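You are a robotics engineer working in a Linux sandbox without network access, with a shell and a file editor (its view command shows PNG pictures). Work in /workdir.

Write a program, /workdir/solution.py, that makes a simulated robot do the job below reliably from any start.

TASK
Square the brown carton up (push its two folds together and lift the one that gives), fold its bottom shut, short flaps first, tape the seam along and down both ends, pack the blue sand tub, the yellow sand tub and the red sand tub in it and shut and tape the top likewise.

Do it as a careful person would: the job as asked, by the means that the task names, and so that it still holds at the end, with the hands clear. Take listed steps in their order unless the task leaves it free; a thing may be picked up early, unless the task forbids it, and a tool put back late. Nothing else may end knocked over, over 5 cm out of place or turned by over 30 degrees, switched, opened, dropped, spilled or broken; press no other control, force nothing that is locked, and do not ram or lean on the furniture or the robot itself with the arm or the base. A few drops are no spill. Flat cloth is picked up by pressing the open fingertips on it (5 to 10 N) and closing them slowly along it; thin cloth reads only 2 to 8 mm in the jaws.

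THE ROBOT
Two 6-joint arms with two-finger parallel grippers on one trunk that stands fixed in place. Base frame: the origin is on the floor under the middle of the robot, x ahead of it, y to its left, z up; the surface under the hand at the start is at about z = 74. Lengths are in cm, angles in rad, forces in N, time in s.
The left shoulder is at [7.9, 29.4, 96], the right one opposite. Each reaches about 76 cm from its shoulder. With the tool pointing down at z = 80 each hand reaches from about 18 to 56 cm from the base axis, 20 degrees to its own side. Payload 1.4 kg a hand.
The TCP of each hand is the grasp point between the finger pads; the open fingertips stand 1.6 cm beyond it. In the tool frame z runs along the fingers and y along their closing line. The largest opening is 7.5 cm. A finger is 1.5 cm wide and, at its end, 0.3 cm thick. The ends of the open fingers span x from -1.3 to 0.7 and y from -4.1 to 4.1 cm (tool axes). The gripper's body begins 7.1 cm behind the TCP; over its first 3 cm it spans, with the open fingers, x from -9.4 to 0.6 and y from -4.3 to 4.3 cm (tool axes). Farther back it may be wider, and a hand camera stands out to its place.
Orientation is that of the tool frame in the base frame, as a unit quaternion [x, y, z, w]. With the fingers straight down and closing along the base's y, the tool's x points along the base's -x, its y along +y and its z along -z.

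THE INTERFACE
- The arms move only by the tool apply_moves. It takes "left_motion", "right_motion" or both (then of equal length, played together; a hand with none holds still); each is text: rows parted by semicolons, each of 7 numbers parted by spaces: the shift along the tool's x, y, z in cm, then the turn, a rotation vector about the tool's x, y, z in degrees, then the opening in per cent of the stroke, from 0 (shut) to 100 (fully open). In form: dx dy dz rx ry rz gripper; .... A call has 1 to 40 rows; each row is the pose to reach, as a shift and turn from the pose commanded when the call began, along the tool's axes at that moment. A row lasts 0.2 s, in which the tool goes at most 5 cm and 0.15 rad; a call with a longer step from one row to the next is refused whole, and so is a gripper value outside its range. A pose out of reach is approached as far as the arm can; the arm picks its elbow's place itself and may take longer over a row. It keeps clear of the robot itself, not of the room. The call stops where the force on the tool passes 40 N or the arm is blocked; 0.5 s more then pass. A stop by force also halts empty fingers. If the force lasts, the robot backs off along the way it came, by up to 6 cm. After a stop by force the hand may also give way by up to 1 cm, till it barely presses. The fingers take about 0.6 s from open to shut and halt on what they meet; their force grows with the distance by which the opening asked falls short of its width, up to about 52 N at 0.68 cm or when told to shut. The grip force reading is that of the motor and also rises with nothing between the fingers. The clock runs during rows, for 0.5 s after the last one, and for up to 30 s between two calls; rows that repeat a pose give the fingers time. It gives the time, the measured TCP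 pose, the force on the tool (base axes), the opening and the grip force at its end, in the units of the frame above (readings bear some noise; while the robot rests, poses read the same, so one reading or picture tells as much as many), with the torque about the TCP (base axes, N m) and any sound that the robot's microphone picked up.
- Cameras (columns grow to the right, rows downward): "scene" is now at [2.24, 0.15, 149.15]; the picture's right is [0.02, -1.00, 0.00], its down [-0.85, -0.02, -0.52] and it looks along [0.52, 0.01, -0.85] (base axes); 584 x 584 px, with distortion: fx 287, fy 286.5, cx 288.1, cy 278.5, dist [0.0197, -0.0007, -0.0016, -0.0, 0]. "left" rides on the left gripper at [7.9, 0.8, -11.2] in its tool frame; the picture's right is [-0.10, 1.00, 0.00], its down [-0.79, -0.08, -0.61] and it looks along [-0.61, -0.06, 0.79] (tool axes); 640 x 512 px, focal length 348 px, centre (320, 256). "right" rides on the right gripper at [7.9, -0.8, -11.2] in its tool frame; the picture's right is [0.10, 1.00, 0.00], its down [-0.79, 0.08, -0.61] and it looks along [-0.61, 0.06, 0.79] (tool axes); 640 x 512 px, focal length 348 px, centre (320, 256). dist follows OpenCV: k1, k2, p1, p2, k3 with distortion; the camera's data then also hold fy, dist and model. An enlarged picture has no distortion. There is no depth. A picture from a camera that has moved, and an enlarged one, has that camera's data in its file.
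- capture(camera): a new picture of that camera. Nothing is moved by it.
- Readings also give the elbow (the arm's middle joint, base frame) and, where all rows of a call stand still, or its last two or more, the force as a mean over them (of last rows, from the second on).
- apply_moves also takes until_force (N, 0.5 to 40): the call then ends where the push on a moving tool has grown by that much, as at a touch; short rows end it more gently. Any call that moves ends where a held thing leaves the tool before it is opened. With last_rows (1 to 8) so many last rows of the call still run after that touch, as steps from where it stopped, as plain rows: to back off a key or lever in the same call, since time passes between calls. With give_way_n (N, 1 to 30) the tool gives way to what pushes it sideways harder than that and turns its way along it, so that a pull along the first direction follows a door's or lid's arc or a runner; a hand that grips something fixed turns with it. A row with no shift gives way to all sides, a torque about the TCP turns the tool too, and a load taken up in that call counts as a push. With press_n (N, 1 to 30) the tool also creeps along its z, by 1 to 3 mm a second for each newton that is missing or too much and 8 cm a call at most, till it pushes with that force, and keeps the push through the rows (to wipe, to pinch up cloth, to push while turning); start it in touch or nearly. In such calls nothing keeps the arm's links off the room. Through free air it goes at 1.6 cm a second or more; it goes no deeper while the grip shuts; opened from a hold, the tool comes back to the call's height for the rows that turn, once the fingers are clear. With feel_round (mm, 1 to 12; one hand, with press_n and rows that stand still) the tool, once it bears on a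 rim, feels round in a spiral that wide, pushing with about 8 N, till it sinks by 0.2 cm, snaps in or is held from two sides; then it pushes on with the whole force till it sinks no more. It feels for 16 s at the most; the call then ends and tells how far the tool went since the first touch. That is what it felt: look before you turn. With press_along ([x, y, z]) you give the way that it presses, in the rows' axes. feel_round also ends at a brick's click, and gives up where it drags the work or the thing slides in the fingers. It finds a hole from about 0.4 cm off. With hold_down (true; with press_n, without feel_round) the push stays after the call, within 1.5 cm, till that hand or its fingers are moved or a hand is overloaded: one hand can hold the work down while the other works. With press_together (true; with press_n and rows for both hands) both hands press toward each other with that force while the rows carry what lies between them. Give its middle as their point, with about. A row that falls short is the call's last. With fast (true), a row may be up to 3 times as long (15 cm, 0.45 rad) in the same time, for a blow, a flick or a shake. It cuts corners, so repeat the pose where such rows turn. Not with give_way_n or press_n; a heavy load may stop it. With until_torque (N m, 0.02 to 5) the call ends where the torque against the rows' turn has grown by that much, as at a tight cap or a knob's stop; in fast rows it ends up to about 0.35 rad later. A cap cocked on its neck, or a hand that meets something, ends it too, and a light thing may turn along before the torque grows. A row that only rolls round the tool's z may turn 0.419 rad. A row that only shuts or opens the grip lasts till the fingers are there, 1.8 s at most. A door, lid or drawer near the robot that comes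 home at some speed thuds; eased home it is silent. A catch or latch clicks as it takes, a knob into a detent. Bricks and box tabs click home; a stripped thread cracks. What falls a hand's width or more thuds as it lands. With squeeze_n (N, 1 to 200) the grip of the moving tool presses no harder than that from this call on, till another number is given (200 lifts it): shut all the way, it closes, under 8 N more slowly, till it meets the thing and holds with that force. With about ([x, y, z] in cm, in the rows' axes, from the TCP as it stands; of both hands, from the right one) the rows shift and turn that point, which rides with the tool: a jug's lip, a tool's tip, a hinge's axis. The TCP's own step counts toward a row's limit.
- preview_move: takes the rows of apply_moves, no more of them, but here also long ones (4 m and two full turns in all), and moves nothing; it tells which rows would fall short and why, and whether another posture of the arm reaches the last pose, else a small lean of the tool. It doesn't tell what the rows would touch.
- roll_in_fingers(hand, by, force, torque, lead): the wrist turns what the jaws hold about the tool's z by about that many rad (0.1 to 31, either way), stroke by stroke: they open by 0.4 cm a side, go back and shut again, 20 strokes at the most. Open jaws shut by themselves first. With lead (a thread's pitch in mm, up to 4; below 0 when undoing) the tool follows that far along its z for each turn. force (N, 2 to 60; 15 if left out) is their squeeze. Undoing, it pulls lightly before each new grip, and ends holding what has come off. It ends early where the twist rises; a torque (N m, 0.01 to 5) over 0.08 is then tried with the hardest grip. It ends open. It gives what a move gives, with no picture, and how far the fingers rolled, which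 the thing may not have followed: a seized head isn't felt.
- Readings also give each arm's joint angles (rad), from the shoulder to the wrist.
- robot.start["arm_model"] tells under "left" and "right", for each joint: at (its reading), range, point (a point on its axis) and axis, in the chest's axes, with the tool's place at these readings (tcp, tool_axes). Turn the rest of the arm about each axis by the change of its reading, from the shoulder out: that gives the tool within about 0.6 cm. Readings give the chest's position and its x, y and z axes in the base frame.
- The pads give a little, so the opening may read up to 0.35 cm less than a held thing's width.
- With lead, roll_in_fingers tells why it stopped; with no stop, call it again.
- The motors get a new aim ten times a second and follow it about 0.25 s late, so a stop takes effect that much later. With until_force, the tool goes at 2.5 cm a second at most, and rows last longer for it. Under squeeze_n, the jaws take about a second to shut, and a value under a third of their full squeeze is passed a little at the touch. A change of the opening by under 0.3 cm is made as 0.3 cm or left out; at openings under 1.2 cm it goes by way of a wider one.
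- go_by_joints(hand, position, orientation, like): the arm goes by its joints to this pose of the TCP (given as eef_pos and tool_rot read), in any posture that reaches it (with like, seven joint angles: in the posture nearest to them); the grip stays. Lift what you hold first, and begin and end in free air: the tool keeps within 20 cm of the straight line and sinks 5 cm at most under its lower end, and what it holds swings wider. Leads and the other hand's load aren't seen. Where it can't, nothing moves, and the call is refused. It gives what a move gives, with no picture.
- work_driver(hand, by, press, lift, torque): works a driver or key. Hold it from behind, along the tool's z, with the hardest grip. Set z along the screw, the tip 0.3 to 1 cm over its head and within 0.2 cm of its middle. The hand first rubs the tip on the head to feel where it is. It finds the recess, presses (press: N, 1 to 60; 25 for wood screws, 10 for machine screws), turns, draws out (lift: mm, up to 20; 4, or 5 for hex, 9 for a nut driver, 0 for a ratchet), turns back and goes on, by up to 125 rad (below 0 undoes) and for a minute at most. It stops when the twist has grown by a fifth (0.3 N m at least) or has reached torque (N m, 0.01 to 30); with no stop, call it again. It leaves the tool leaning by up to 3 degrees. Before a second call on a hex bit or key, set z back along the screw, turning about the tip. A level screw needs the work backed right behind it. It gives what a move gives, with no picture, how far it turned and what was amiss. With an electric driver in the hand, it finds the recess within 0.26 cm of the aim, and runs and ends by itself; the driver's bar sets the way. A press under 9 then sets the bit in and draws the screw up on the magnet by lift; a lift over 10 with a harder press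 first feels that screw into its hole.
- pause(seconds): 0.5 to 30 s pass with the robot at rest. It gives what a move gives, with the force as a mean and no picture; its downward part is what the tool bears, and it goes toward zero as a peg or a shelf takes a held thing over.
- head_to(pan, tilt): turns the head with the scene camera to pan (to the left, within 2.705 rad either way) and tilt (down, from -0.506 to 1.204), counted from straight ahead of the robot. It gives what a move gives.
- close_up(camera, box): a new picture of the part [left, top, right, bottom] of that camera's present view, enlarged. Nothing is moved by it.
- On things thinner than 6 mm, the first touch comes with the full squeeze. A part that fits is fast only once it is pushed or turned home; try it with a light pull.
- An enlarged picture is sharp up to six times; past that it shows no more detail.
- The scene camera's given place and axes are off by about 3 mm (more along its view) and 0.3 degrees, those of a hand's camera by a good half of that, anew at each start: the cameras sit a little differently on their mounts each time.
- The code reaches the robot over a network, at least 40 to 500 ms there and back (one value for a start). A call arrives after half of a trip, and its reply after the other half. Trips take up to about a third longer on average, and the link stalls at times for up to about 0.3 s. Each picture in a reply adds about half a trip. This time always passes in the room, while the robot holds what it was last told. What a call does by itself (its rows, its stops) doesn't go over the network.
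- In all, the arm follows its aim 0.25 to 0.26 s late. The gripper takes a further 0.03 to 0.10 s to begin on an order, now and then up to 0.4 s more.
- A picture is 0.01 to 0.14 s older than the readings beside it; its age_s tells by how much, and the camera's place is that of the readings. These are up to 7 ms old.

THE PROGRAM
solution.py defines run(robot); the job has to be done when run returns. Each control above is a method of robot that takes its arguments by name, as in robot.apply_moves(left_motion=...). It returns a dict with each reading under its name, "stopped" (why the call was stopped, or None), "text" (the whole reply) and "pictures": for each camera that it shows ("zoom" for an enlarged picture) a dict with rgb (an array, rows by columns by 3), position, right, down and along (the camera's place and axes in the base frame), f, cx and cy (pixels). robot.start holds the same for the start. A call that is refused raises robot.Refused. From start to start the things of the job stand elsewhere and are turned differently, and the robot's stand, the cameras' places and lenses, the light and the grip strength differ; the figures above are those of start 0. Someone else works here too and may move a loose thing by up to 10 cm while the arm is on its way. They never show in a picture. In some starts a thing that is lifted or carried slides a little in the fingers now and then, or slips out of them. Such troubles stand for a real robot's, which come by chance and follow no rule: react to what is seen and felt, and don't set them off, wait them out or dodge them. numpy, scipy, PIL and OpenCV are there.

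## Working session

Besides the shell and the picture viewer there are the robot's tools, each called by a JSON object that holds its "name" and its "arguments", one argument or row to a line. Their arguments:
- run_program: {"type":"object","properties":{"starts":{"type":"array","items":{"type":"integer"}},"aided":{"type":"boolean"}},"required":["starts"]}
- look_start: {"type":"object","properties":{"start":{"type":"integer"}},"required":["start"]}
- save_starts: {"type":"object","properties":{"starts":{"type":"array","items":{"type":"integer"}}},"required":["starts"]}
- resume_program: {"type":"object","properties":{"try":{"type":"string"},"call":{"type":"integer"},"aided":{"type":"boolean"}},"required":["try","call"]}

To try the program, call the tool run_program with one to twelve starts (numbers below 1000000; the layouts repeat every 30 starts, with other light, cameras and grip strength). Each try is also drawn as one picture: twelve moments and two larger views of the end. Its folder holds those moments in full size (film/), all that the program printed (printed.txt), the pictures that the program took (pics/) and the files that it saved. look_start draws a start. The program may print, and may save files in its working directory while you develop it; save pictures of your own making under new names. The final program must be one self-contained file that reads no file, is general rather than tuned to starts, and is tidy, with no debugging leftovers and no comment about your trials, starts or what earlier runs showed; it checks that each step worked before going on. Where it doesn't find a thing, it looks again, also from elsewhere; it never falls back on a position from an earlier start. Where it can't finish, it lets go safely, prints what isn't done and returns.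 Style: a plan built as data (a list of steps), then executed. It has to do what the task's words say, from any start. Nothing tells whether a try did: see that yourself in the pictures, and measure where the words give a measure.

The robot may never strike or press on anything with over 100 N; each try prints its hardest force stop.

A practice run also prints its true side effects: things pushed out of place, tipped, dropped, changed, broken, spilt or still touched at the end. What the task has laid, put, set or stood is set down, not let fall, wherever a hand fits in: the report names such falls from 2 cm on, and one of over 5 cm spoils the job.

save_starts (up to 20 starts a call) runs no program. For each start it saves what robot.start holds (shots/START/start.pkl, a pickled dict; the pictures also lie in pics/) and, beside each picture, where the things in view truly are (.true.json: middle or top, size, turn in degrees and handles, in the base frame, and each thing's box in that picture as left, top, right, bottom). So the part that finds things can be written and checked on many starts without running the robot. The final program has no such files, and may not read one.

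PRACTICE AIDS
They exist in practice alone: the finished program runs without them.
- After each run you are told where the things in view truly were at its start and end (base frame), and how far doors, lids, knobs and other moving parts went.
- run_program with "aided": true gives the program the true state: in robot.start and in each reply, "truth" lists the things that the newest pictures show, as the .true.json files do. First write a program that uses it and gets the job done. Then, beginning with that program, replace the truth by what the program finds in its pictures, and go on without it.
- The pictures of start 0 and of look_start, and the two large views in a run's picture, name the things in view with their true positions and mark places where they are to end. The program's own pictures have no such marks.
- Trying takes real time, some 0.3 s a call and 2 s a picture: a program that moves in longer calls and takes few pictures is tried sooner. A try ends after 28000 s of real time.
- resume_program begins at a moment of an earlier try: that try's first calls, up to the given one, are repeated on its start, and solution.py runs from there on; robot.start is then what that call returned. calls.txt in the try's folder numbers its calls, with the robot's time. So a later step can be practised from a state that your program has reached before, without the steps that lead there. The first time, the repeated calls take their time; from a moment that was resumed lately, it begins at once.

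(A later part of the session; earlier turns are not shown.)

```bash
cd /workdir && wc -l src/* && cat src/a_base.py
```

```text
   522 src/a_base.py
    49 src/b_things.py
   189 src/c_see.py
    82 src/c_true.py
   308 src/c_work.py
   396 src/d_carton.py
   107 src/dev.py
   169 src/e_pack.py
   269 src/e_tape.py
   115 src/f_plan.py
    61 src/t_truth.py
     3 src/z_dev.py
  2270 total
"""Erect a flat carton, tape its bottom, pack three sand tubs, and tape its top.

Lengths are in cm, forces in N, and angles in degrees except for joint angles.
"""
import math
import re
from collections import namedtuple
from functools import partial
from itertools import product, takewhile

import cv2
import numpy as np
from scipy import ndimage
from scipy.optimize import least_squares, minimize
from scipy.spatial.transform import Rotation

X, Y, Z = np.eye(3)
HANDS = ('left', 'right')
TABLE = 74.0
STROKE = 7.5


class Trouble(Exception):
    """A step could not be done, or did not have its effect."""


# ---------------------------------------------------------------- geometry

def vec(*values):
    return np.array(values, float)


def norm(v):
    return float(np.linalg.norm(v))


def unit(v):
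    return np.asarray(v, float) / norm(v)


def cos(deg):
    return math.cos(math.radians(deg))


def sin(deg):
    return math.sin(math.radians(deg))


def toward(deg):
    return vec(cos(deg), sin(deg), 0)


def heading(v):
    return math.degrees(math.atan2(v[1], v[0]))


def wrap(deg, period=360):
    return (deg + period / 2) % period - period / 2


def level(p, z):
    return vec(p[0], p[1], z)


def turn(axis, deg):
    return Rotation.from_rotvec(unit(axis) * math.radians(deg)).as_matrix()


def rotvec(R):
    return Rotation.from_matrix(R).as_rotvec()


def blend(R0, R1, t):
    return R0 @ Rotation.from_rotvec(t * rotvec(R0.T @ R1)).as_matrix()


def frame(z, y):
    """Tool axes with the fingers along z, closing as nearly as can be along y."""
    z = unit(z)
    y = unit(y - z * np.dot(y, z))
    return np.column_stack([np.cross(y, z), y, z])


def lean(azimuth, tilt=0.0, roll=0.0):
    """Tool axes with the fingers tilted from straight down toward an azimuth."""
    return turn(Z, azimuth) @ turn(Y, -tilt) @ np.diag([-1.0, 1.0, -1.0]) @ turn(Z, roll)


class Block(namedtuple('Block', 'centre yaw half')):
    """An upright box that the arms keep clear of when they travel."""

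    def gap(self, balls):
        d = np.abs((balls[:, :3] - self.centre) @ turn(Z, self.yaw)) - self.half
        return np.linalg.norm(np.maximum(d, 0), axis=1) + np.minimum(d.max(1), 0) - balls[:, 3]


def ball_gap(a, b):
    return (np.linalg.norm(a[:, None, :3] - b[None, :, :3], axis=2) - a[:, None, 3] - b[None, :, 3]).min()


# ---------------------------------------------------------------- arms

TCP = vec(0, 0, 0)
TIP = vec(-0.3, 0, 1.6)
WRIST = vec(-4.4, 0, -16.6)
STRAIGHT_ELBOW = 0.3
YIELD = 0.15
LEAD, FIRM_LEAD = 6.5, 10.0
JOINT_STIFFNESS = vec(80, 80, 80, 10, 10, 10)
FINGER_BALLS = np.array([[-0.3, 0, 0.5, 1.1], [-1.2, 0, -2, 1.6], [-2.8, 0, -5, 2.4]])
HAND_BALLS = np.array([[x, y, -8.8, 2.6] for x in (-7.2, -4.4, -1.6) for y in (-2.6, 2.6)]
                      + [[-4.4, 0, -12.5, 3.4], [*WRIST, 3.6], [2, 0, -12.5, 1.2], [5, 0, -12.5, 1.2], [8.2, 0, -12, 1.9]])

ROOMY = vec(0.2, 0.2, 0.55, 0.2, 0.2, 0.2)
UPPER_ARM = 7
BODY = Block(vec(0, 0, 75), 0, vec(11, 36, 22)), Block(vec(0, 0, 125), 0, vec(9, 9, 30))

Way = namedtuple('Way', 'p R grip force', defaults=(None, None, None, None))
Way.__doc__ = 'Where the working point goes, the tool axes, the opening (%) and the push; None keeps what it was.'
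NO_PUSH = vec(0, 0, 0)


class Arm:
    """One arm: its kinematics, the error of its readings, and what it has been told."""

    def __init__(self, name, model, chest):
        self.name = name
        self.used = [i for i, axis in enumerate(model['axis']) if norm(axis) > 0.5]
        self.q0 = np.array(model['at'])[self.used]
        self.low, self.high = np.array(model['range'])[self.used].T
        self.low[2] = STRAIGHT_ELBOW
        self.points = np.array(model['point'])[self.used] + chest
        self.axes = np.array([unit(model['axis'][i]) for i in self.used])
        self.skews = [np.cross(np.eye(3), axis) for axis in self.axes]
        self.p0 = np.array(model['tcp']) + chest
        self.R0 = Rotation.from_matrix(np.array(model['tool_axes']).T).as_matrix()
        self.dq, self.dp = np.zeros(6), np.zeros(3)
        self.point = TIP
        self.release()
        self.q = self.width = self.command = self.aim = self.grip = self.camera = None
        self.force = self.last_push = NO_PUSH
        self.adrift = False

    def take(self, weight, weight_at, balls, put_back):
        """Note what the hand now holds, and how that can be set down safely."""
        self.weight, self.weight_at, self.held, self.put_back = weight, weight_at, balls, put_back

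    def release(self):
        self.take(0.0, TCP, np.zeros((0, 4)), None)

    def chain(self, q):
        """The tool's pose, and each joint's point and axis, as the robot reckons them."""
        R, shift, points, axes = np.eye(3), np.zeros(3), [], []
        for K, axis, p, d in zip(self.skews, self.axes, self.points, q - self.q0):
            points.append(R @ p + shift)
            axes.append(R @ axis)
            step = np.eye(3) + math.sin(d) * K + (1 - math.cos(d)) * K @ K
            shift = shift + R @ (p - step @ p)
            R = R @ step
        return R @ self.p0 + shift, R @ self.R0, np.array(points), np.array(axes)

    def fk(self, q):
        p, R = self.chain(q + self.dq)[:2]
        return p + self.dp, R

    def ik(self, p, R, q, true=True):
        """Joint angles for a TCP pose, and their margin to the limits (below 0: out of reach)."""
        dq, dp = (self.dq, self.dp) if true else (0, 0)
        for _ in range(40):
            p1, R1, points, axes = self.chain(q + dq)
            error = np.r_[(p - dp - p1) / 20, rotvec(R @ R1.T)]
            if np.abs(error).max() < 1e-4:
                break
            J = np.vstack([np.cross(axes, p1 - points).T / 20, axes.T])
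            step = np.linalg.solve(J.T @ J + 1e-4 * np.eye(6), J.T @ error)
            q = np.clip(q + step * min(1, 0.4 / np.abs(step).max()), self.low, self.high)
        miss = np.abs(error).max()
        return q, (min((q - self.low).min(), (self.high - q).min()) if miss < 3e-3 else -miss)

    def solve(self, p, R):
        wrist = p + R @ WRIST - self.points[0]
        swing = self.axes[0][2] * math.atan2(wrist[1], wrist[0])
        seeds = [self.q] + [vec(swing, *rest, 1.57, roll) for roll in (0, -1.5, 1.5)
                            for rest in ((0.5, 1.6, 0.5), (0.3, 2.2, -0.8))]
        best = None
        for seed in seeds:
            best = max(filter(None, (best, self.ik(p, R, seed))), key=lambda found: found[1])
            if best[1] > 0:
                break
        return best

    def closest(self, p, R, q):
        """Joint angles for a TCP pose. Near the joints' limits the working point keeps its place, and the tool turns a little."""
        q, margin = self.ik(p, R, q)
        low, high = self.low + (0.03, 0.03, 0.12, 0.03, 0.03, 0.03), self.high - 0.03
        if margin > 0 and (low < q).all() and (q < high).all():
            return q

        def misses(q):
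            p1, R1 = self.fk(q)
            return np.r_[p1 - p + (R1 - R) @ self.point, 5 * rotvec(R1 @ R.T)]

        fit = least_squares(misses, np.clip(q, low + 1e-6, high - 1e-6), bounds=(low, high))
        dev_closest(self, p, fit)  #DEV
        if norm(fit.fun) > 1.25:
            raise Trouble('the %s hand cannot reach its place' % self.name)
        return fit.x

    def ease(self, ways):
        """How well all these ways are within reach: the least margin to a joint's limit, as far as that matters."""
        return min(0.2, *(self.solve(way.p - way.R @ self.point, way.R)[1] for way in ways))

    def sag(self, q, force):
        """How far the soft joints yield while the tool carries its load and pushes with this force."""
        p, R, points, axes = self.chain(q + self.dq)
        torque = np.cross(p + R @ self.point - points, -force) + np.cross(p + R @ self.weight_at - points, -self.weight * Z)
        return (torque * axes).sum(1) / 100 / JOINT_STIFFNESS

    def balls(self, q, grip=None):
        """Spheres (x, y, z, radius) that cover the arm and what it holds."""
        p, R, points, axes = self.chain(q + self.dq)
        spread = vec(0, (self.grip if grip is None else grip) / 200 * STROKE, 0, 0)
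        tool = np.vstack([FINGER_BALLS + spread, FINGER_BALLS - spread, HAND_BALLS, self.held])
        wrist, along = p + R @ WRIST, unit(points[3] - points[2])
        across = np.cross(axes[2], along)
        knee = points[2] + 6 * along + 5.5 * across * np.sign(across[2])
        parts = [np.c_[p + tool[:, :3] @ R.T, tool[:, 3]],
                 [[*(wrist + 6.3 * unit(points[4] - wrist)), 3.7], [*points[2], 6], [*(wrist + points[3]) / 2, 3.8]],
                 np.c_[np.linspace(knee, points[3], 7), np.full(7, 3.9)],
                 np.c_[np.linspace(points[1], points[2], UPPER_ARM), np.full(UPPER_ARM, 3.9)]]
        return np.vstack(parts) + np.r_[self.dp, 0]

    def reckon_aim(self):
        """Work out from the command where the hand has been sent."""
        q = self.ik(*self.command, self.q, true=False)[0]
        self.aim = self.fk(q + self.sag(q, self.force))

    def settle(self):
        """At the start and after a stop, the arm is commanded to where it stood, which is about where it stands."""
        self.command, self.force, self.adrift = self.chain(self.q)[:2], NO_PUSH, True
        self.reckon_aim()

    def at(self):
        """Where the working point is."""
        p, R = self.fk(self.q)
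        return p + R @ self.point

    def goal(self):
        """Where the working point has been sent."""
        return self.aim[0] + self.aim[1] @ self.point


# ---------------------------------------------------------------- pictures

class View:
    """A picture with its camera."""

    def __init__(self, picture):
        self.rgb = np.asarray(picture['rgb'])
        self.p = np.array(picture['position'], float)
        self.R = np.array([picture['right'], picture['down'], picture['along']], float)
        self.K = np.array([[picture['f'], 0, picture['cx']], [0, picture.get('fy', picture['f']), picture['cy']], [0, 0, 1]], float)
        self.dist = np.array(picture.get('dist', np.zeros(5)), float)

    def pixel(self, points):
        c = (np.asarray(points, float) - self.p) @ self.R.T
        depth = np.maximum(c[..., 2], 0.5)
        x, y = c[..., 0] / depth, c[..., 1] / depth
        if self.dist.any():
            k1, k2, p1, p2, k3 = self.dist
            r2 = x * x + y * y
            gain = 1 + r2 * (k1 + r2 * (k2 + r2 * k3))
            x, y = x * gain + 2 * p1 * x * y + p2 * (r2 + 2 * x * x), y * gain + p1 * (r2 + 2 * y * y) + 2 * p2 * x * y
        return np.stack([self.K[0, 0] * x + self.K[0, 2], self.K[1, 1] * y + self.K[1, 2]], -1)

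    def ray(self, pixels):
        pixels = np.asarray(pixels, float)
        flat = cv2.undistortPoints(pixels.reshape(-1, 1, 2), self.K, self.dist).reshape(-1, 2)
        return (np.c_[flat, np.ones(len(flat))] @ self.R).reshape(pixels.shape[:-1] + (3,))

    def on_level(self, pixels, z):
        d = self.ray(pixels)
        return self.p + d * ((z - self.p[2]) / d[..., 2])[..., None]

    def sample(self, image, points):
        """An image's values where a grid of points is seen."""
        pixels = self.pixel(points).astype(np.float32)
        return cv2.remap(image, pixels[..., 0], pixels[..., 1], cv2.INTER_LINEAR)

    def scale(self, point):
        """Pixels per cm at a point."""
        return self.K[0, 0] / np.maximum((np.asarray(point) - self.p) @ self.R[2], 1)


# ---------------------------------------------------------------- the robot

class Rig:
    """Moves the arms in true coordinates, with pushes, and takes pictures."""

    def __init__(self, robot):
        self.robot = robot
        start = robot.start
        start = dev_start(start)  #DEV
        chest = np.array(start['chest position'], float)
        self.arms = {hand: Arm(hand, start['arm_model'][hand], chest) for hand in HANDS}
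        self.left, self.right = self.arms.values()
        self.blocks = {}
        self.scene = self.head = None
        self.sounds = ''
        self.read(start)
        for arm in self.arms.values():
            arm.grip = min(100.0, arm.width / STROKE * 100)
            arm.settle()
            view, (p, R) = View(start['pictures'][arm.name]), arm.command
            arm.camera = (view.p - p) @ R, view.R @ R

    def read(self, reply):
        dev_read(self, reply)  #DEV
        self.sounds += ''.join(line for line in reply.get('text', '').split('\n') if line.startswith('heard:'))
        for hand, arm in self.arms.items():
            if hand + '_eef_pos' in reply:
                pose = np.array(reply[hand + '_eef_pos'], float), Rotation.from_quat(reply[hand + '_tool_rot']).as_matrix()
                arm.q = arm.ik(*pose, np.array(reply[hand + '_joint angles'])[arm.used], true=False)[0]
                arm.width = reply[hand + '_width']
        return reply

    def heard(self):
        sounds, self.sounds = self.sounds, ''
        return sounds

    def move(self, left=None, right=None, step=3.0, swing=0.11, hold=0):
        """Take one or both hands through waypoints, by so many cm and rad a row at most."""
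        ways = {self.arms[hand]: [w] if isinstance(w, Way) else w for hand, w in zip(HANDS, (left, right)) if w is not None}
        last = {arm: Way(arm.goal(), arm.aim[1], arm.grip, arm.force) for arm in ways}
        rows = {arm: [] for arm in ways}
        for k in range(max(map(len, ways.values()))):
            ahead = {arm: Way(*(old if new is None else new for old, new in zip(last[arm], w[min(k, len(w) - 1)])))
                     for arm, w in ways.items()}
            count = max(self.row_count(arm, last[arm], ahead[arm], step, swing) for arm in ways)
            for arm in ways:
                a, b = last[arm], ahead[arm]
                rows[arm] += [Way(a.p + (b.p - a.p) * t, blend(a.R, b.R, t), b.grip, a.force + (b.force - a.force) * t)
                              for t in np.arange(1, count + 1) / count]
            last = ahead
        self.play(self.divided({arm: self.commands(arm, r + r[-1:] * hold, LEAD) for arm, r in rows.items()}))

    def press(self, arm, place, grip, force):
        """Finish a firm push in one stride, since a command that stays far ahead of its hand counts as a blocked arm."""
        self.play(self.divided({arm: self.commands(arm, [Way(place, arm.aim[1], grip, force)], FIRM_LEAD)}))

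    def follow(self, only=1, **ways):
        """Take hands through waypoints, making up at each for how far the soft arms fell short (only along some axes)."""
        extras = {hand: np.zeros(3) for hand in ways}
        DEV['quiet'] = 1  #DEV
        for row in zip(*ways.values()):
            self.move(step=1, **{hand: way._replace(p=way.p + extras[hand]) for hand, way in zip(ways, row)})
            dev_follow(self, ways, row, extras)  #DEV
            for hand, way in zip(ways, row):
                extra = extras[hand] + 0.8 * only * (way.p - self.arms[hand].at())
                extras[hand] = extra / max(1, norm(extra) / 3)
        DEV['quiet'] = 0  #DEV

    def feel(self, arm, place):
        """From just above a surface, lower a hand by a slowly growing push, and return the height at which it bears."""
        for _ in range(5):
            self.move(**{arm.name: [Way(place, force=-push * Z) for push in np.linspace(0, 7, 11)]}, step=0.6)
            sunk, place = (place - arm.at())[2], level(place, arm.at()[2])
            if sunk < 0.5:
                return place[2] + YIELD
        raise Trouble('there is nothing under the %s hand' % arm.name)

    @staticmethod
    def row_count(arm, a, b, step, swing):
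        push = norm(b.force - a.force)
        shift = max(norm(b.p - a.p) / step, norm(b.p - a.p - (b.R - a.R) @ arm.point) / 3.5)
        return max(1, math.ceil(max(shift + push / 2, norm(rotvec(a.R.T @ b.R)) / swing + push / 4) - 1e-6))

    @staticmethod
    def commands(arm, rows, lead):
        """Each row with the pose that has to be commanded for it, which may lead the hand by so many cm."""
        q, out = arm.q, []
        for row in rows:
            q = arm.closest(row.p - row.R @ arm.point, row.R, q)
            dev_row(arm, q, min((q - arm.low).min(), (arm.high - q).min()))  #DEV
            sag = arm.sag(q, row.force)
            sag /= max(1, norm(arm.chain(q - sag)[0] - arm.chain(q)[0]) / lead)
            out.append((row, arm.chain(np.clip(q - sag, arm.low + 0.01, arm.high - 0.01))[:2]))
        return out

    @staticmethod
    def divided(plans):
        """Split any row whose command is too far from the one before it."""
        out = {arm: [(None, arm.command)] for arm in plans}
        for rows in zip(*plans.values()):
            jumps = [(arm, row, *out[arm][-1][1], *command) for arm, (row, command) in zip(plans, rows)]
            count = 1 + int(max(max(norm(p - p0) / 4.9, norm(rotvec(R0.T @ R)) / 0.147) for _, _, p0, R0, p, R in jumps))
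            for arm, row, p0, R0, p, R in jumps:
                out[arm] += [(row, (p0 + (p - p0) * t, blend(R0, R, t))) for t in np.arange(1, count + 1) / count]
        return {arm: plan[1:] for arm, plan in out.items()}

    def play(self, plans, restarts=2):
        """Send the rows. Pushing hands are at times reported blocked though they are on their way; then they go on."""
        part = {arm: plan[:40] for arm, plan in plans.items()}
        motion = {}
        for arm, plan in part.items():
            p0, R0 = arm.command
            motion[arm.name + '_motion'] = ';'.join(
                ' '.join('%.3f' % v for v in (*(R0.T @ (p - p0)), *np.degrees(rotvec(R0.T @ R)), row.grip))
                for row, (p, R) in plan)
        try:
            reply = self.read(self.robot.apply_moves(**motion))
        except self.robot.Refused as refusal:
            raise Trouble('a move was refused: %s' % refusal) from None
        blocked = re.search(r'row (\d+).*blocked', reply['stopped'] or '')
        done = int(blocked[1]) if blocked else 40
        for arm, plan in part.items():
            row, arm.command = plan[:done][-1]
            arm.aim, arm.grip, arm.force = (row.p - row.R @ arm.point, row.R), row.grip, row.force
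            arm.last_push = row.force
        dev_moved(self, part, reply)  #DEV
        if reply['stopped'] or 'out of reach' in reply['text']:
            astray = max(norm(arm.at() - arm.goal()) - 0.12 * norm(arm.force) for arm in part)
            for arm in part:
                arm.settle()
            if not (blocked and restarts and astray < 1.8):
                raise Trouble('a move was stopped: %s' % (reply['stopped'] or 'out of reach'))
            self.play(self.divided({arm: plan[done - 1:] for arm, plan in plans.items()}), restarts - 1)
        elif any(plan[40:] for plan in plans.values()):
            self.play({arm: plan[40:] for arm, plan in plans.items()}, restarts)

    def clearance(self, arm, q, other, grip=None):
        balls = arm.balls(q, grip)
        return min(ball_gap(balls, other) - 1, *(block.gap(balls).min() for block in self.blocks.values()),
                   *(block.gap(balls[:-UPPER_ARM]).min() for block in BODY))

    def route(self, arm, end, grip):
        """Joint waypoints from where the arm is to the end, clear of the blocks and of the robot itself."""
        start = arm.closest(*arm.aim, arm.q)
        other = next(a.balls(a.q) for a in self.arms.values() if a is not arm)
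        ends = [(arm.fk(q)[0], self.clearance(arm, q, other, grip)) for q in (start, end)]

        def steps(a, b):
            return list(np.linspace(a, b, 2 + int(np.abs((b - a) * (3, 3, 2.5, 1.5, 1.2, 1)).max() / 0.16))[1:])

        def is_clear(q):
            p = arm.fk(q)[0]
            need = min([3.5] + [gap - 0.4 + 0.3 * max(0, norm(p - at) - 2) for at, gap in ends])
            return self.clearance(arm, q, other, grip) > need

        def grow(paths, target):
            path = min(paths, key=lambda path: norm(path[-1] - target))
            whole = steps(path[-1], target)
            free = list(takewhile(is_clear, whole))
            paths.append(path + free)
            return len(free) == len(whole)

        chance = np.random.default_rng(0)
        trees = [[start]], [[end]]
        for k in range(500):
            if grow(trees[k % 2], trees[1 - k % 2][-1][-1]):
                break
            bend = chance.normal(0, min(0.2 + k / 100, 0.8), 6) * (0.7, 1, 1, 1, 0.7, 0.3)
            grow(trees[k % 2], np.clip(start + chance.uniform() * (end - start) + bend, arm.low + 0.2, arm.high - ROOMY))
        else:
            log('NO WAY', np.round(start, 2), np.round(end, 2), [(f1(p), round(g, 1)) for p, g in ends])  #DEV
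            raise Trouble('there is no free way for the %s hand' % arm.name)
        path = trees[0][-1] + trees[1][-1][-2::-1]
        for _ in range(40 if k else 0):
            i, j = sorted(chance.integers(len(path), size=2))
            cut = steps(path[i], path[j])
            if len(cut) < j - i and all(map(is_clear, cut)):
                path[i + 1:j + 1] = cut
        return path

    def travel(self, arm, way):
        """Take one hand through free air to a waypoint."""
        p = way.p - way.R @ arm.point
        end = arm.closest(p, way.R, arm.solve(p, way.R)[0])
        grip = arm.grip if way.grip is None else way.grip
        poses = [arm.fk(q) for q in self.route(arm, end, grip)]
        self.move(**{arm.name: [Way(p + R @ arm.point, R, grip, NO_PUSH) for p, R in poses]}, step=4.2, swing=0.135)
        if arm.adrift:
            self.renew_command(arm)

    def renew_command(self, arm):
        """Rows only shift the last command. A move by joints sets it outright, so that it is known exactly again."""
        p, R = arm.command
        try:
            reply = self.robot.go_by_joints(hand=arm.name, position=p.tolist(), orientation=Rotation.from_matrix(R).as_quat().tolist(),
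                                            like=np.insert(arm.q, 2, 0).tolist())
        except self.robot.Refused:
            log('   RENEW refused')  #DEV
            return
        arm.adrift = bool(self.read(reply)['stopped'])
        log('   RENEW', arm.name, f1(arm.at() - arm.goal()), reply['stopped'] or '')  #DEV

    def wait(self, seconds):
        self.read(self.robot.pause(seconds=seconds))

    def look(self, camera='scene'):
        view = View(self.read(self.robot.capture(camera=camera))['pictures'][camera])
        if camera == 'scene':
            self.scene = view
        else:
            arm = self.arms[camera]
            p, R = arm.fk(arm.q)
            view.p, view.R = p + R @ arm.camera[0], arm.camera[1] @ R.T
        return view

    def face(self, pan, tilt):
        if self.head != (pan, tilt):
            self.head = pan, tilt
            self.read(self.robot.head_to(pan=pan, tilt=tilt))
            self.look()

    def zoom(self, point, radius):
        """An enlarged picture of the scene within so many cm of a point."""
        height, width = self.scene.rgb.shape[:2]
        half = min(radius * self.scene.scale(point), min(height, width) / 2 - 1)
        u, v = np.clip(self.scene.pixel(point), half, (width - half, height - half))
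        reply = self.robot.close_up(camera='scene', box=[int(u - half), int(v - half), int(u + half), int(v + half)])
        return View(self.read(reply)['pictures']['zoom'])
```

```bash
cd /workdir && cat src/d_carton.py
```

```text
# ---------------------------------------------------------------- squaring and standing the carton

def lies_in_place(job, place, distance, angle):
    box = see_box(job)
    return norm((box.centre - place.centre)[:2]) < distance and abs(box.yaw - place.yaw) < angle


def flat_is_in_place(job):
    return job.stance != FLAT or lies_in_place(job, job.flat, 2.2, 6)


# Tilts and rolls at which a finger bears with its rough end or back, not with its smooth edge.
GRIPPING_LEANS = ((25, 0), (33, 0), (45, -85), (52, -80), (56, -70))


def slide_flat(job):
    """Press a fingertip of each hand on the flat carton, and draw it to the place where it is squared."""
    if flat_is_in_place(job):
        return
    rig, flat = job.rig, job.box
    rig.left.point = rig.right.point = TIP
    grips = {hand: (on_flat(job, flat, hand) - flat.centre) @ turn(Z, flat.yaw) for hand in HANDS}
    leans = {}

    def place(hand, share):
        centre, yaw = (a + share * (b - a) for a, b in zip(flat, job.flat))
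        return centre + turn(Z, yaw) @ grips[hand]

    def tip(hand, share, above=0.0, push=0.0, drag=0.0):
        at, onward = place(hand, share), place(hand, share + 0.1) - place(hand, share - 0.1)
        R = lean(heading(at - rig.arms[hand].points[0]), *leans[hand])
        return Way(at + above * Z, R, 0, drag * onward / max(norm(onward), 0.4) - push * Z)

    for hand, arm in rig.arms.items():
        for leans[hand] in GRIPPING_LEANS:
            if arm.ease([tip(hand, share, above) for share in (0, 1) for above in (0, 4)]) > 0.18:
                break
        log('   lean', hand, leans[hand], arm.ease([tip(hand, share, above) for share in (0, 1) for above in (0, 4)]))  #DEV
        rig.travel(arm, tip(hand, 0, 4))
    confirm_box(job)
    rig.move(**{hand: [tip(hand, 0), tip(hand, 0, 0, 7)] for hand in HANDS}, step=0.5)
    rig.follow(only=X + Y, **{hand: [tip(hand, share, 0, 7, 1.5) for share in (0.2, 0.4, 0.6, 0.8, 1, 1)] for hand in HANDS})
    rig.move(**{hand: [Way(arm.at(), force=NO_PUSH), Way(arm.at() + 4 * Z)] for hand, arm in rig.arms.items()})
    job.expect(box=job.flat)
    park(job)


def pin_flat(job, place, n):
    """Slide the left fingertips onto the rim by which the lower layer juts out, and press that down."""
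    rig, arm = job.rig, job.rig.left
    place = level(place, rig.feel(arm, place + 0.7 * Z) + 0.3)
    rig.follow(only=Z, left=[Way(place + ahead * n, force=NO_PUSH) for ahead in (0, 0, 0.6, 1.2, 1.8, 2.4)])
    rig.move(left=Way(place + 3.2 * n - 1.2 * Z), step=0.5)
    landing = arm.at()
    rig.move(left=Way(landing, force=0.7 * n - 7 * Z))
    rig.press(arm, landing, 0, n - 10 * Z)
    log('   PIN', f1(landing - place), f1(arm.at() - landing))  #DEV
    if (arm.at() - landing)[2] < -1.1:
        raise Trouble('the left finger slipped off the flat carton')


def square(job):
    """Hold the flat carton down, push its right fold toward the left one and lift it.

    The creases spring back, so the walls are taken well past upright.
    """
    rig, flat = job.rig, see_box(job)
    middle, s, n = level(flat.centre, TABLE), flat.s, flat.n
    R_left = turn(s, -38) @ lean(flat.yaw - 180, 25)
    R_right = turn(n, 40) @ turn(s, -27) @ lean(flat.yaw - 90)
    rig.left.point, rig.right.point = vec(0.7, 0, 1.6), vec(0, -3.75, 1.6)
    pin, fold = middle - 1.5 * s - 14.5 * n, middle - 27.2 * s - 1.5 * n
    rig.travel(rig.left, Way(pin + 6 * Z, R_left, 0))
    rig.travel(rig.right, Way(fold + 6 * Z, R_right, 100))
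    confirm_box(job)
    rig.move(left=Way(pin + Z), right=Way(fold + Z), step=2)
    fold = level(fold, rig.feel(rig.right, fold + 0.7 * Z))
    rig.move(right=Way(fold - 0.3 * Z, force=NO_PUSH))
    pin_flat(job, pin, n)
    rig.move(right=Way(fold + 1.7 * s + 0.2 * Z, force=4 * s), step=0.7)
    angles()  #DEV
    if (rig.right.at() - rig.right.goal()) @ s > 1.2:
        raise Trouble('the flat carton slid from under the left finger')
    hinge = middle - HALF_LENGTH * s + 0.5 * Z - 1.5 * n
    rig.right.point = vec(0, -3.75, 1.2)

    def arc(angle, radius, push):
        out = sin(angle) * Z - cos(angle) * s
        R = R_right @ turn(Y, 15 * np.clip((angle - 70) / 50, 0, 1))
        return Way(hinge + radius * out, R, force=-push * out * max(0, 1 - angle / 90))

    rig.move(right=[arc(a, 14.5, 4) for a in range(5, 91, 5)] + [arc(a, 13.5, 4) for a in range(95, 138, 6)], step=1.5)
    angles()  #DEV
    rig.wait(6)
    rig.move(right=[arc(a, 13.5, 0) for a in range(130, 65, -10)])
    rig.move(left=[Way(force=NO_PUSH), Way(pin - 2.5 * n + 7 * Z)], right=Way(rig.right.goal() + 4 * Z - 4 * s))
    job.expect(LYING, Box(middle + n, flat.yaw))
    park(job)


def is_square(job):
    see_box(job, (FLAT, LYING))
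    return job.stance == LYING and abs(job.carton[3] - 90) < 14


def pinch_board(job, arm):
    job.rig.move(**{arm.name: Way(grip=0)}, hold=2)
    if not 0.05 < arm.width < 0.7:
        raise Trouble('the %s hand has missed the flap' % arm.name)


def stand(job, stance):
    """Pinch the upper flap of the lying carton and tumble it onto its far end."""
    if job.stance == stance:
        return
    rig, arm, box, bench = job.rig, job.rig.right, see_box(job), job.bench
    foot = FLAP + 0.15 if stance == BOTTOM_UP else BOARD
    hinge = box.centre - HALF_HEIGHT * box.n + (HALF_WIDTH + BOARD / 2) * Z
    arm.point = TCP

    def pinch(hinge, tilt, yaw):
        R = lean(yaw - 90, tilt, 90)
        return Way(hinge - 5.5 * R[:, 2] - 5 * toward(yaw), R)

    def tumbled(angle, short=2.0, above=-0.3):
        lever = (HALF_WIDTH + SIDE + BOARD / 2) * Z - (2 * HALF_HEIGHT + foot) * bench.n
        return bench.centre - (SIDE + short) * bench.n + above * Z + turn(bench.s, angle) @ lever

    take = pinch(hinge, 60, box.yaw)
    before = hinge - 6 * box.n - 5 * box.s + Z
    rig.travel(arm, Way(before - 3.5 * box.n + 3 * Z, take.R, 100))
    confirm_box(job)
    rig.move(right=[Way(before), take], step=2)
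    pinch_board(job, arm)
    rig.move(right=[pinch(hinge + 6 * Z, 60, box.yaw), pinch(tumbled(55, 2, 3), 20, bench.yaw)], step=2)
    rig.move(right=[pinch(tumbled(a), tilt, bench.yaw) for a, tilt in ((55, 20), (65, 20), (75, 20), (83, 22), (90, 25))]
             + [pinch(tumbled(90, 0, 0), 25, bench.yaw)], step=1.5)
    rig.move(right=Way(grip=60), hold=1)
    rig.move(right=Way(arm.goal() - 6 * arm.aim[1][:, 2]))
    job.expect(stance, bench)
    park(job, 'right')


def is_standing(job, stance):
    see_box(job, (stance, LYING if stance == BOTTOM_UP else LYING_TAPED))
    return job.stance == stance


# ---------------------------------------------------------------- folding the flaps

def on_flap(box, inward, angle, radius, off):
    """A point on the flap that folds toward inward: so far from its crease, and so far off its outer face."""
    long = abs(inward @ box.n) > 0.5
    crease = box.rim - (HALF_WIDTH + BOARD / 2) * inward if long else box.rim - BOARD * Z - (HALF_LENGTH + BOARD / 2) * inward
    return crease + radius * (sin(angle) * inward + cos(angle) * Z) + off * (sin(angle) * Z - cos(angle) * inward)


def folding_push(inward, angle, radius, stiffness, lag=0):
    """The push that a crease of this stiffness (N m / rad) takes; it yields from about 52 degrees on."""
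    size = stiffness * math.radians(np.clip(angle, 0, 52)) / radius * 100
    return size * (cos(angle - lag) * inward - sin(angle - lag) * Z)


def pinch_long_flap(box, flap, along, tilt, angle, radius, grip, force):
    """The left hand's place on the near or the far long flap."""
    side = 1 if flap == FAR else -1
    R = turn(box.s, -side * angle) @ lean(box.yaw - 180, tilt)
    return Way(on_flap(box, -side * box.n, angle, radius, 0) + along * box.s, R, grip, force)


def spread(job):
    """Bend both long flaps outward, so that the short ones can pass between them."""
    rig, box = job.rig, see_box(job)
    s, n = box.s, box.n
    rig.left.point, rig.right.point = TCP, TIP
    farthest = [on_flap(box, -n, *pose, -0.6) + 4.5 * s for pose in ((20, 10.5), (-35, 6))]
    R_right = max((lean(azimuth, tilt) for tilt in (38, 44) for azimuth in (55, 48, 41)),
                  key=lambda R: rig.right.ease([Way(place, R) for place in farthest]))

    def pinch(angle, radius=6.0, grip=0, stiffness=0.0):
        return pinch_long_flap(box, NEAR, 6.5, 55, angle, radius, grip, folding_push(-n, -angle, radius, stiffness))

    def tip(angle, radius=6.0, stiffness=0.0):
        return Way(on_flap(box, -n, angle, radius, -0.6) + 4.5 * s, R_right, 0, folding_push(n, -angle, radius, stiffness))

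    rig.travel(rig.left, pinch(-10, 12, 50))
    confirm_box(job)
    rig.move(left=[pinch(0, 9, 50), pinch(0, 6, 50)], step=2)
    pinch_board(job, rig.left)
    rig.travel(rig.right, tip(20, 10.5))
    rig.move(right=tip(22, 6.5), step=2.5)
    sweep = range(10, -36, -5)
    rig.move(left=[pinch(min(0, a), stiffness=0.45) for a in sweep], right=[tip(a, stiffness=0.5) for a in sweep], step=1, hold=6)
    angles()  #DEV
    rig.move(left=[pinch(-20), pinch(-8), pinch(-8)], right=[tip(-20), tip(20), tip(20, 10.5)], step=2)
    rig.move(left=[pinch(-8, 6, 50), pinch(-8, 6, 50), pinch(-10, 11, 50)], step=2)
    job.expect(flaps=(-11, -8, *job.flaps[LEFT:]))
    park(job)


def is_spread(job):
    see_box(job, scan=(NEAR, FAR))
    return job.flaps[:LEFT].max() < 3


def fold_short_flaps(job):
    """Push both short flaps in at once, well past shut or down to the tubs, so that they stay down."""
    rig, box = job.rig, see_box(job)
    deepest = 150 if job.stance == BOTTOM_UP else 120
    inward = dict(left=-box.s, right=box.s)
    rig.left.point = rig.right.point = TIP

    def tip(hand, extra, angle, radius, stiffness):
        first, last = dict(left=(lean(box.yaw - 155, 42 + extra), lean(box.yaw - 135, 40 + extra / 3)),
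                           right=(lean(55 - extra, 40), lean(box.yaw - 45, 28 + extra / 2)))[hand]
        R = blend(first, last, np.clip((angle - 50) / 60, 0, 1))
        return Way(on_flap(box, inward[hand], angle, radius, 0.8), R, 0, folding_push(inward[hand], angle, radius, stiffness, 12))

    def tips(*poses):
        return {hand: [tip(hand, extras[hand], *pose) for pose in poses] for hand in HANDS}

    farthest = ((-35, 7.5, 0), (10, 7, 0), (50, 6, 0), (80, 8, 0), (110, 8, 0))
    extras = {hand: max(range(0, 21, 4), key=lambda extra: arm.ease([tip(hand, extra, *pose) for pose in farthest]))
              for hand, arm in rig.arms.items()}
    log('   extras', extras)  #DEV
    for hand, (way,) in tips((-35, 7.5, 0)).items():
        rig.travel(rig.arms[hand], way)
    confirm_box(job)
    rig.move(**tips((-20, 6.6, 0)))
    rig.follow(**tips(*[(a, 6.0, 0.4) for a in range(0, deepest + 1, 10)]))
    angles()  #DEV
    rig.wait(10)
    rig.move(**tips((110, 6.2, 0.2), (85, 6.2, 0), (30, 7, 0), (-35, 7.5, 0)))
    job.expect(flaps=(*job.flaps[:LEFT], 82, 82))
    park(job)


def short_flaps_are_folded(job):
    see_box(job, scan=(LEFT, RIGHT))
    return job.flaps[LEFT:].min() > 62


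def tuck_short_flaps(job, box, pinch):
    """Hold both short flaps down with the open right hand, while the left one draws the near flap over them."""
    rig, s, n = job.rig, box.s, box.n
    R = lean(box.yaw, 26, 90)
    rig.right.point = TIP + 3.9 * np.sign(R[:, 1] @ s) * Y
    spot = box.rim + 5.2 * s - 1.6 * n - 1.2 * Z
    above = Way(spot + 14 * Z - 5 * s + 2 * n, turn(s, -20) @ R, 100)
    between = Way(spot + 7 * Z - 2 * s + 0.5 * n, turn(s, -4) @ R)
    rig.travel(rig.right, above)
    rig.move(right=[between, Way(spot + 3.5 * Z, R), Way(spot, force=-5 * Z)], step=1.5)
    angles()  #DEV
    rig.move(left=pinch(34, 0, 2), swing=0.06)
    angles()  #DEV
    rig.move(right=[Way(spot + 3 * Z, force=NO_PUSH), between, above], step=2)


def fold_long_flap(job, flap):
    """Pinch a long flap by its left end, and keep it folded till its crease has set.

    The second flap is held nearer to its crease, so that the fingers pass the edge of the first.
    """
    rig, arm, box = job.rig, job.rig.left, see_box(job)
    along, radius = (9.5, 4.8) if job.flaps[NEAR + FAR - flap] > 20 else (9.0, 6.2)

    def pinch(angle, grip=0, push=0.0, back=0.0):
        way = pinch_long_flap(box, flap, along, 76, angle, radius, grip, -push * Z)
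        return way._replace(p=way.p - back * way.R[:, 2])

    first = max(-5, job.flaps[flap])
    arm.point = TCP
    rig.travel(arm, pinch(first, 55, 0, 7))
    confirm_box(job)
    rig.move(left=pinch(first, 55), step=2)
    pinch_board(job, arm)
    if job.stance == UPRIGHT and job.flaps[:LEFT].max() < 20:
        tuck_short_flaps(job, box, pinch)
        first = 34
    rig.move(left=[pinch(angle, 0, 5) for angle in (0, 15, 30, 45, 60, 75, 84) if angle > first], swing=0.06)
    rig.wait(8)
    angles()  #DEV
    rig.move(left=[pinch(60, 0, 3), pinch(50), pinch(50, 40), pinch(50, 40), pinch(50, 40, 0, 7)], step=2)
    job.flaps[flap] = 46
    job.expect(flaps=(*job.flaps[:LEFT], 88, 88))
    park(job)


def long_flap_is_folded(job, flap):
    see_box(job, scan=(NEAR, FAR))
    return job.flaps[flap] > 33


# ---------------------------------------------------------------- turning the carton

TAPING_YAW = 131


def carry(job, route, axes):
    """Squeeze the carton's end walls between the two shut hands and take it along a route.

    The route yields the middle between the hands, the yaw and the hands' pitch; axes gives both tools' axes for these two.
    """
    rig, squeeze = job.rig, 5
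    rig.left.point = rig.right.point = TIP
    walls = [END + 0.2, END + 0.2]

    def hands(middle, yaw, pitch, gap=0.0, push=0.0, back=0.0):
        return [Way(middle + (wall + gap) * out - back * R[:, 2], R, 0, -push * out)
                for wall, out, R in zip(walls, (toward(yaw), -toward(yaw)), axes(yaw, pitch))]

    def go(*poses, **pace):
        rig.move(*map(list, zip(*poses)), **pace)

    def away(middle, yaw, pitch):
        return hands(middle, yaw, pitch, 2.5, 0, 5)

    pose = next(route)
    for arm, way in zip(rig.arms.values(), away(*pose)):
        rig.travel(arm, way)
    confirm_box(job)
    go(hands(*pose, 2.5), hands(*pose), hands(*pose, 0, squeeze), step=1.5, hold=2)
    walls[:] = [(arm.at() - pose[0]) @ toward(pose[1]) * side for arm, side in zip(rig.arms.values(), (1, -1))]
    log('   WALLS', np.round(walls, 1))  #DEV
    if abs(sum(walls) - 2 * END) > 3.5:
        raise Trouble('the hands have missed the end walls')
    go(hands(*pose, 0, squeeze))
    for onward in route:
        count = max(1, int(max(abs(onward[1] - pose[1]), abs(onward[2] - pose[2])) / 8))
        go(*[hands(*(a + (b - a) * k / count for a, b in zip(pose, onward)), 0, squeeze) for k in range(1, count + 1)], step=1.2, swing=0.08)
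        carton_fit()  #DEV
        pose = onward
    go(hands(*pose), hands(*pose, 2.5), away(*pose), step=2)


def is_turned(job, place):
    return lies_in_place(job, getattr(job, place), 3, 6)


def swivel(job, place):
    """Slide and turn the carton on the table. It slips between the fingers, so what it lags is looked at and made up for."""
    def axes(yaw, pitch):
        s = toward(yaw)
        return lean(yaw - 170, 45, -90), turn(s, -pitch) @ frame(sin(9) * s - cos(9) * Z, toward(yaw - 90))

    def pose(box):
        return level(box.centre, job.box.centre[2] + 1) - 3 * box.n, box.yaw, np.interp(box.yaw, (90, 142), (35, 61))

    def route(goal):
        yield pose(job.box)
        yield pose(goal)
        job.expect(box=goal)
        yield pose(goal._replace(yaw=goal.yaw + np.clip(goal.yaw - see_box(job).yaw, -7, 6)))
        job.expect(box=goal)

    if not is_turned(job, place):
        carry(job, route(getattr(job, place)), axes)
        park(job)


def against_end(inward, n, splay, pitch):
    """Tool axes that put a finger's rough back on an end wall; the pitch is counted from straight down toward n."""
    return frame(sin(splay) * inward + cos(splay) * (sin(pitch) * n - cos(pitch) * Z), np.cross(Z, n))


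def lay_down(job):
    """Tilt the taped carton onto its far edge, draw that edge nearer, and ease the carton over onto a long wall."""
    def axes(yaw, pitch):
        s, n = toward(yaw), toward(yaw - 90)
        return against_end(-s, n, 50, pitch), against_end(s, n, 35, pitch)

    def tilted(edge, yaw, angle, press=0.0):
        lever = turn(toward(yaw), angle) @ ((HALF_HEIGHT + FLAP - 1) * Z - (SIDE + 3) * toward(yaw - 90))
        return edge + lever - press * Z, yaw, 58 - 0.35 * angle

    box = see_box(job)
    goal = vec(max(51, job.bench.centre[0] + 1), job.bench.centre[1], TABLE)
    first, last = level(box.centre + SIDE * box.n, TABLE), goal - 7 * X
    route = [tilted(first, box.yaw, 0), tilted(first, box.yaw, 18), tilted(last, 90, 22)]
    route += [tilted(last, 90, angle, 0.7) for angle in (35, 48, 60, 72)] + [(goal - X + (SIDE + 3.3) * Z, 90, 35)]
    carry(job, iter(route), axes)
    job.expect(LYING_TAPED, Box(goal + 5 * X, 90), (0, 0, 0, 0))
    park(job)


def is_laid_down(job):
    """Standing, the carton has the same outline either way up; only the tape tells which way it is."""
    job.flaps[:] = 0
    see_box(job, (LYING_TAPED, UPRIGHT))
    if job.stance == UPRIGHT:
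        job.expect(BOTTOM_UP, flaps=(90, 90, 90, 90))
        if tape_cover(job)[0] < 0.6:
            job.expect(UPRIGHT, flaps=(0, 0, 0, 0))
    return job.stance != BOTTOM_UP
```

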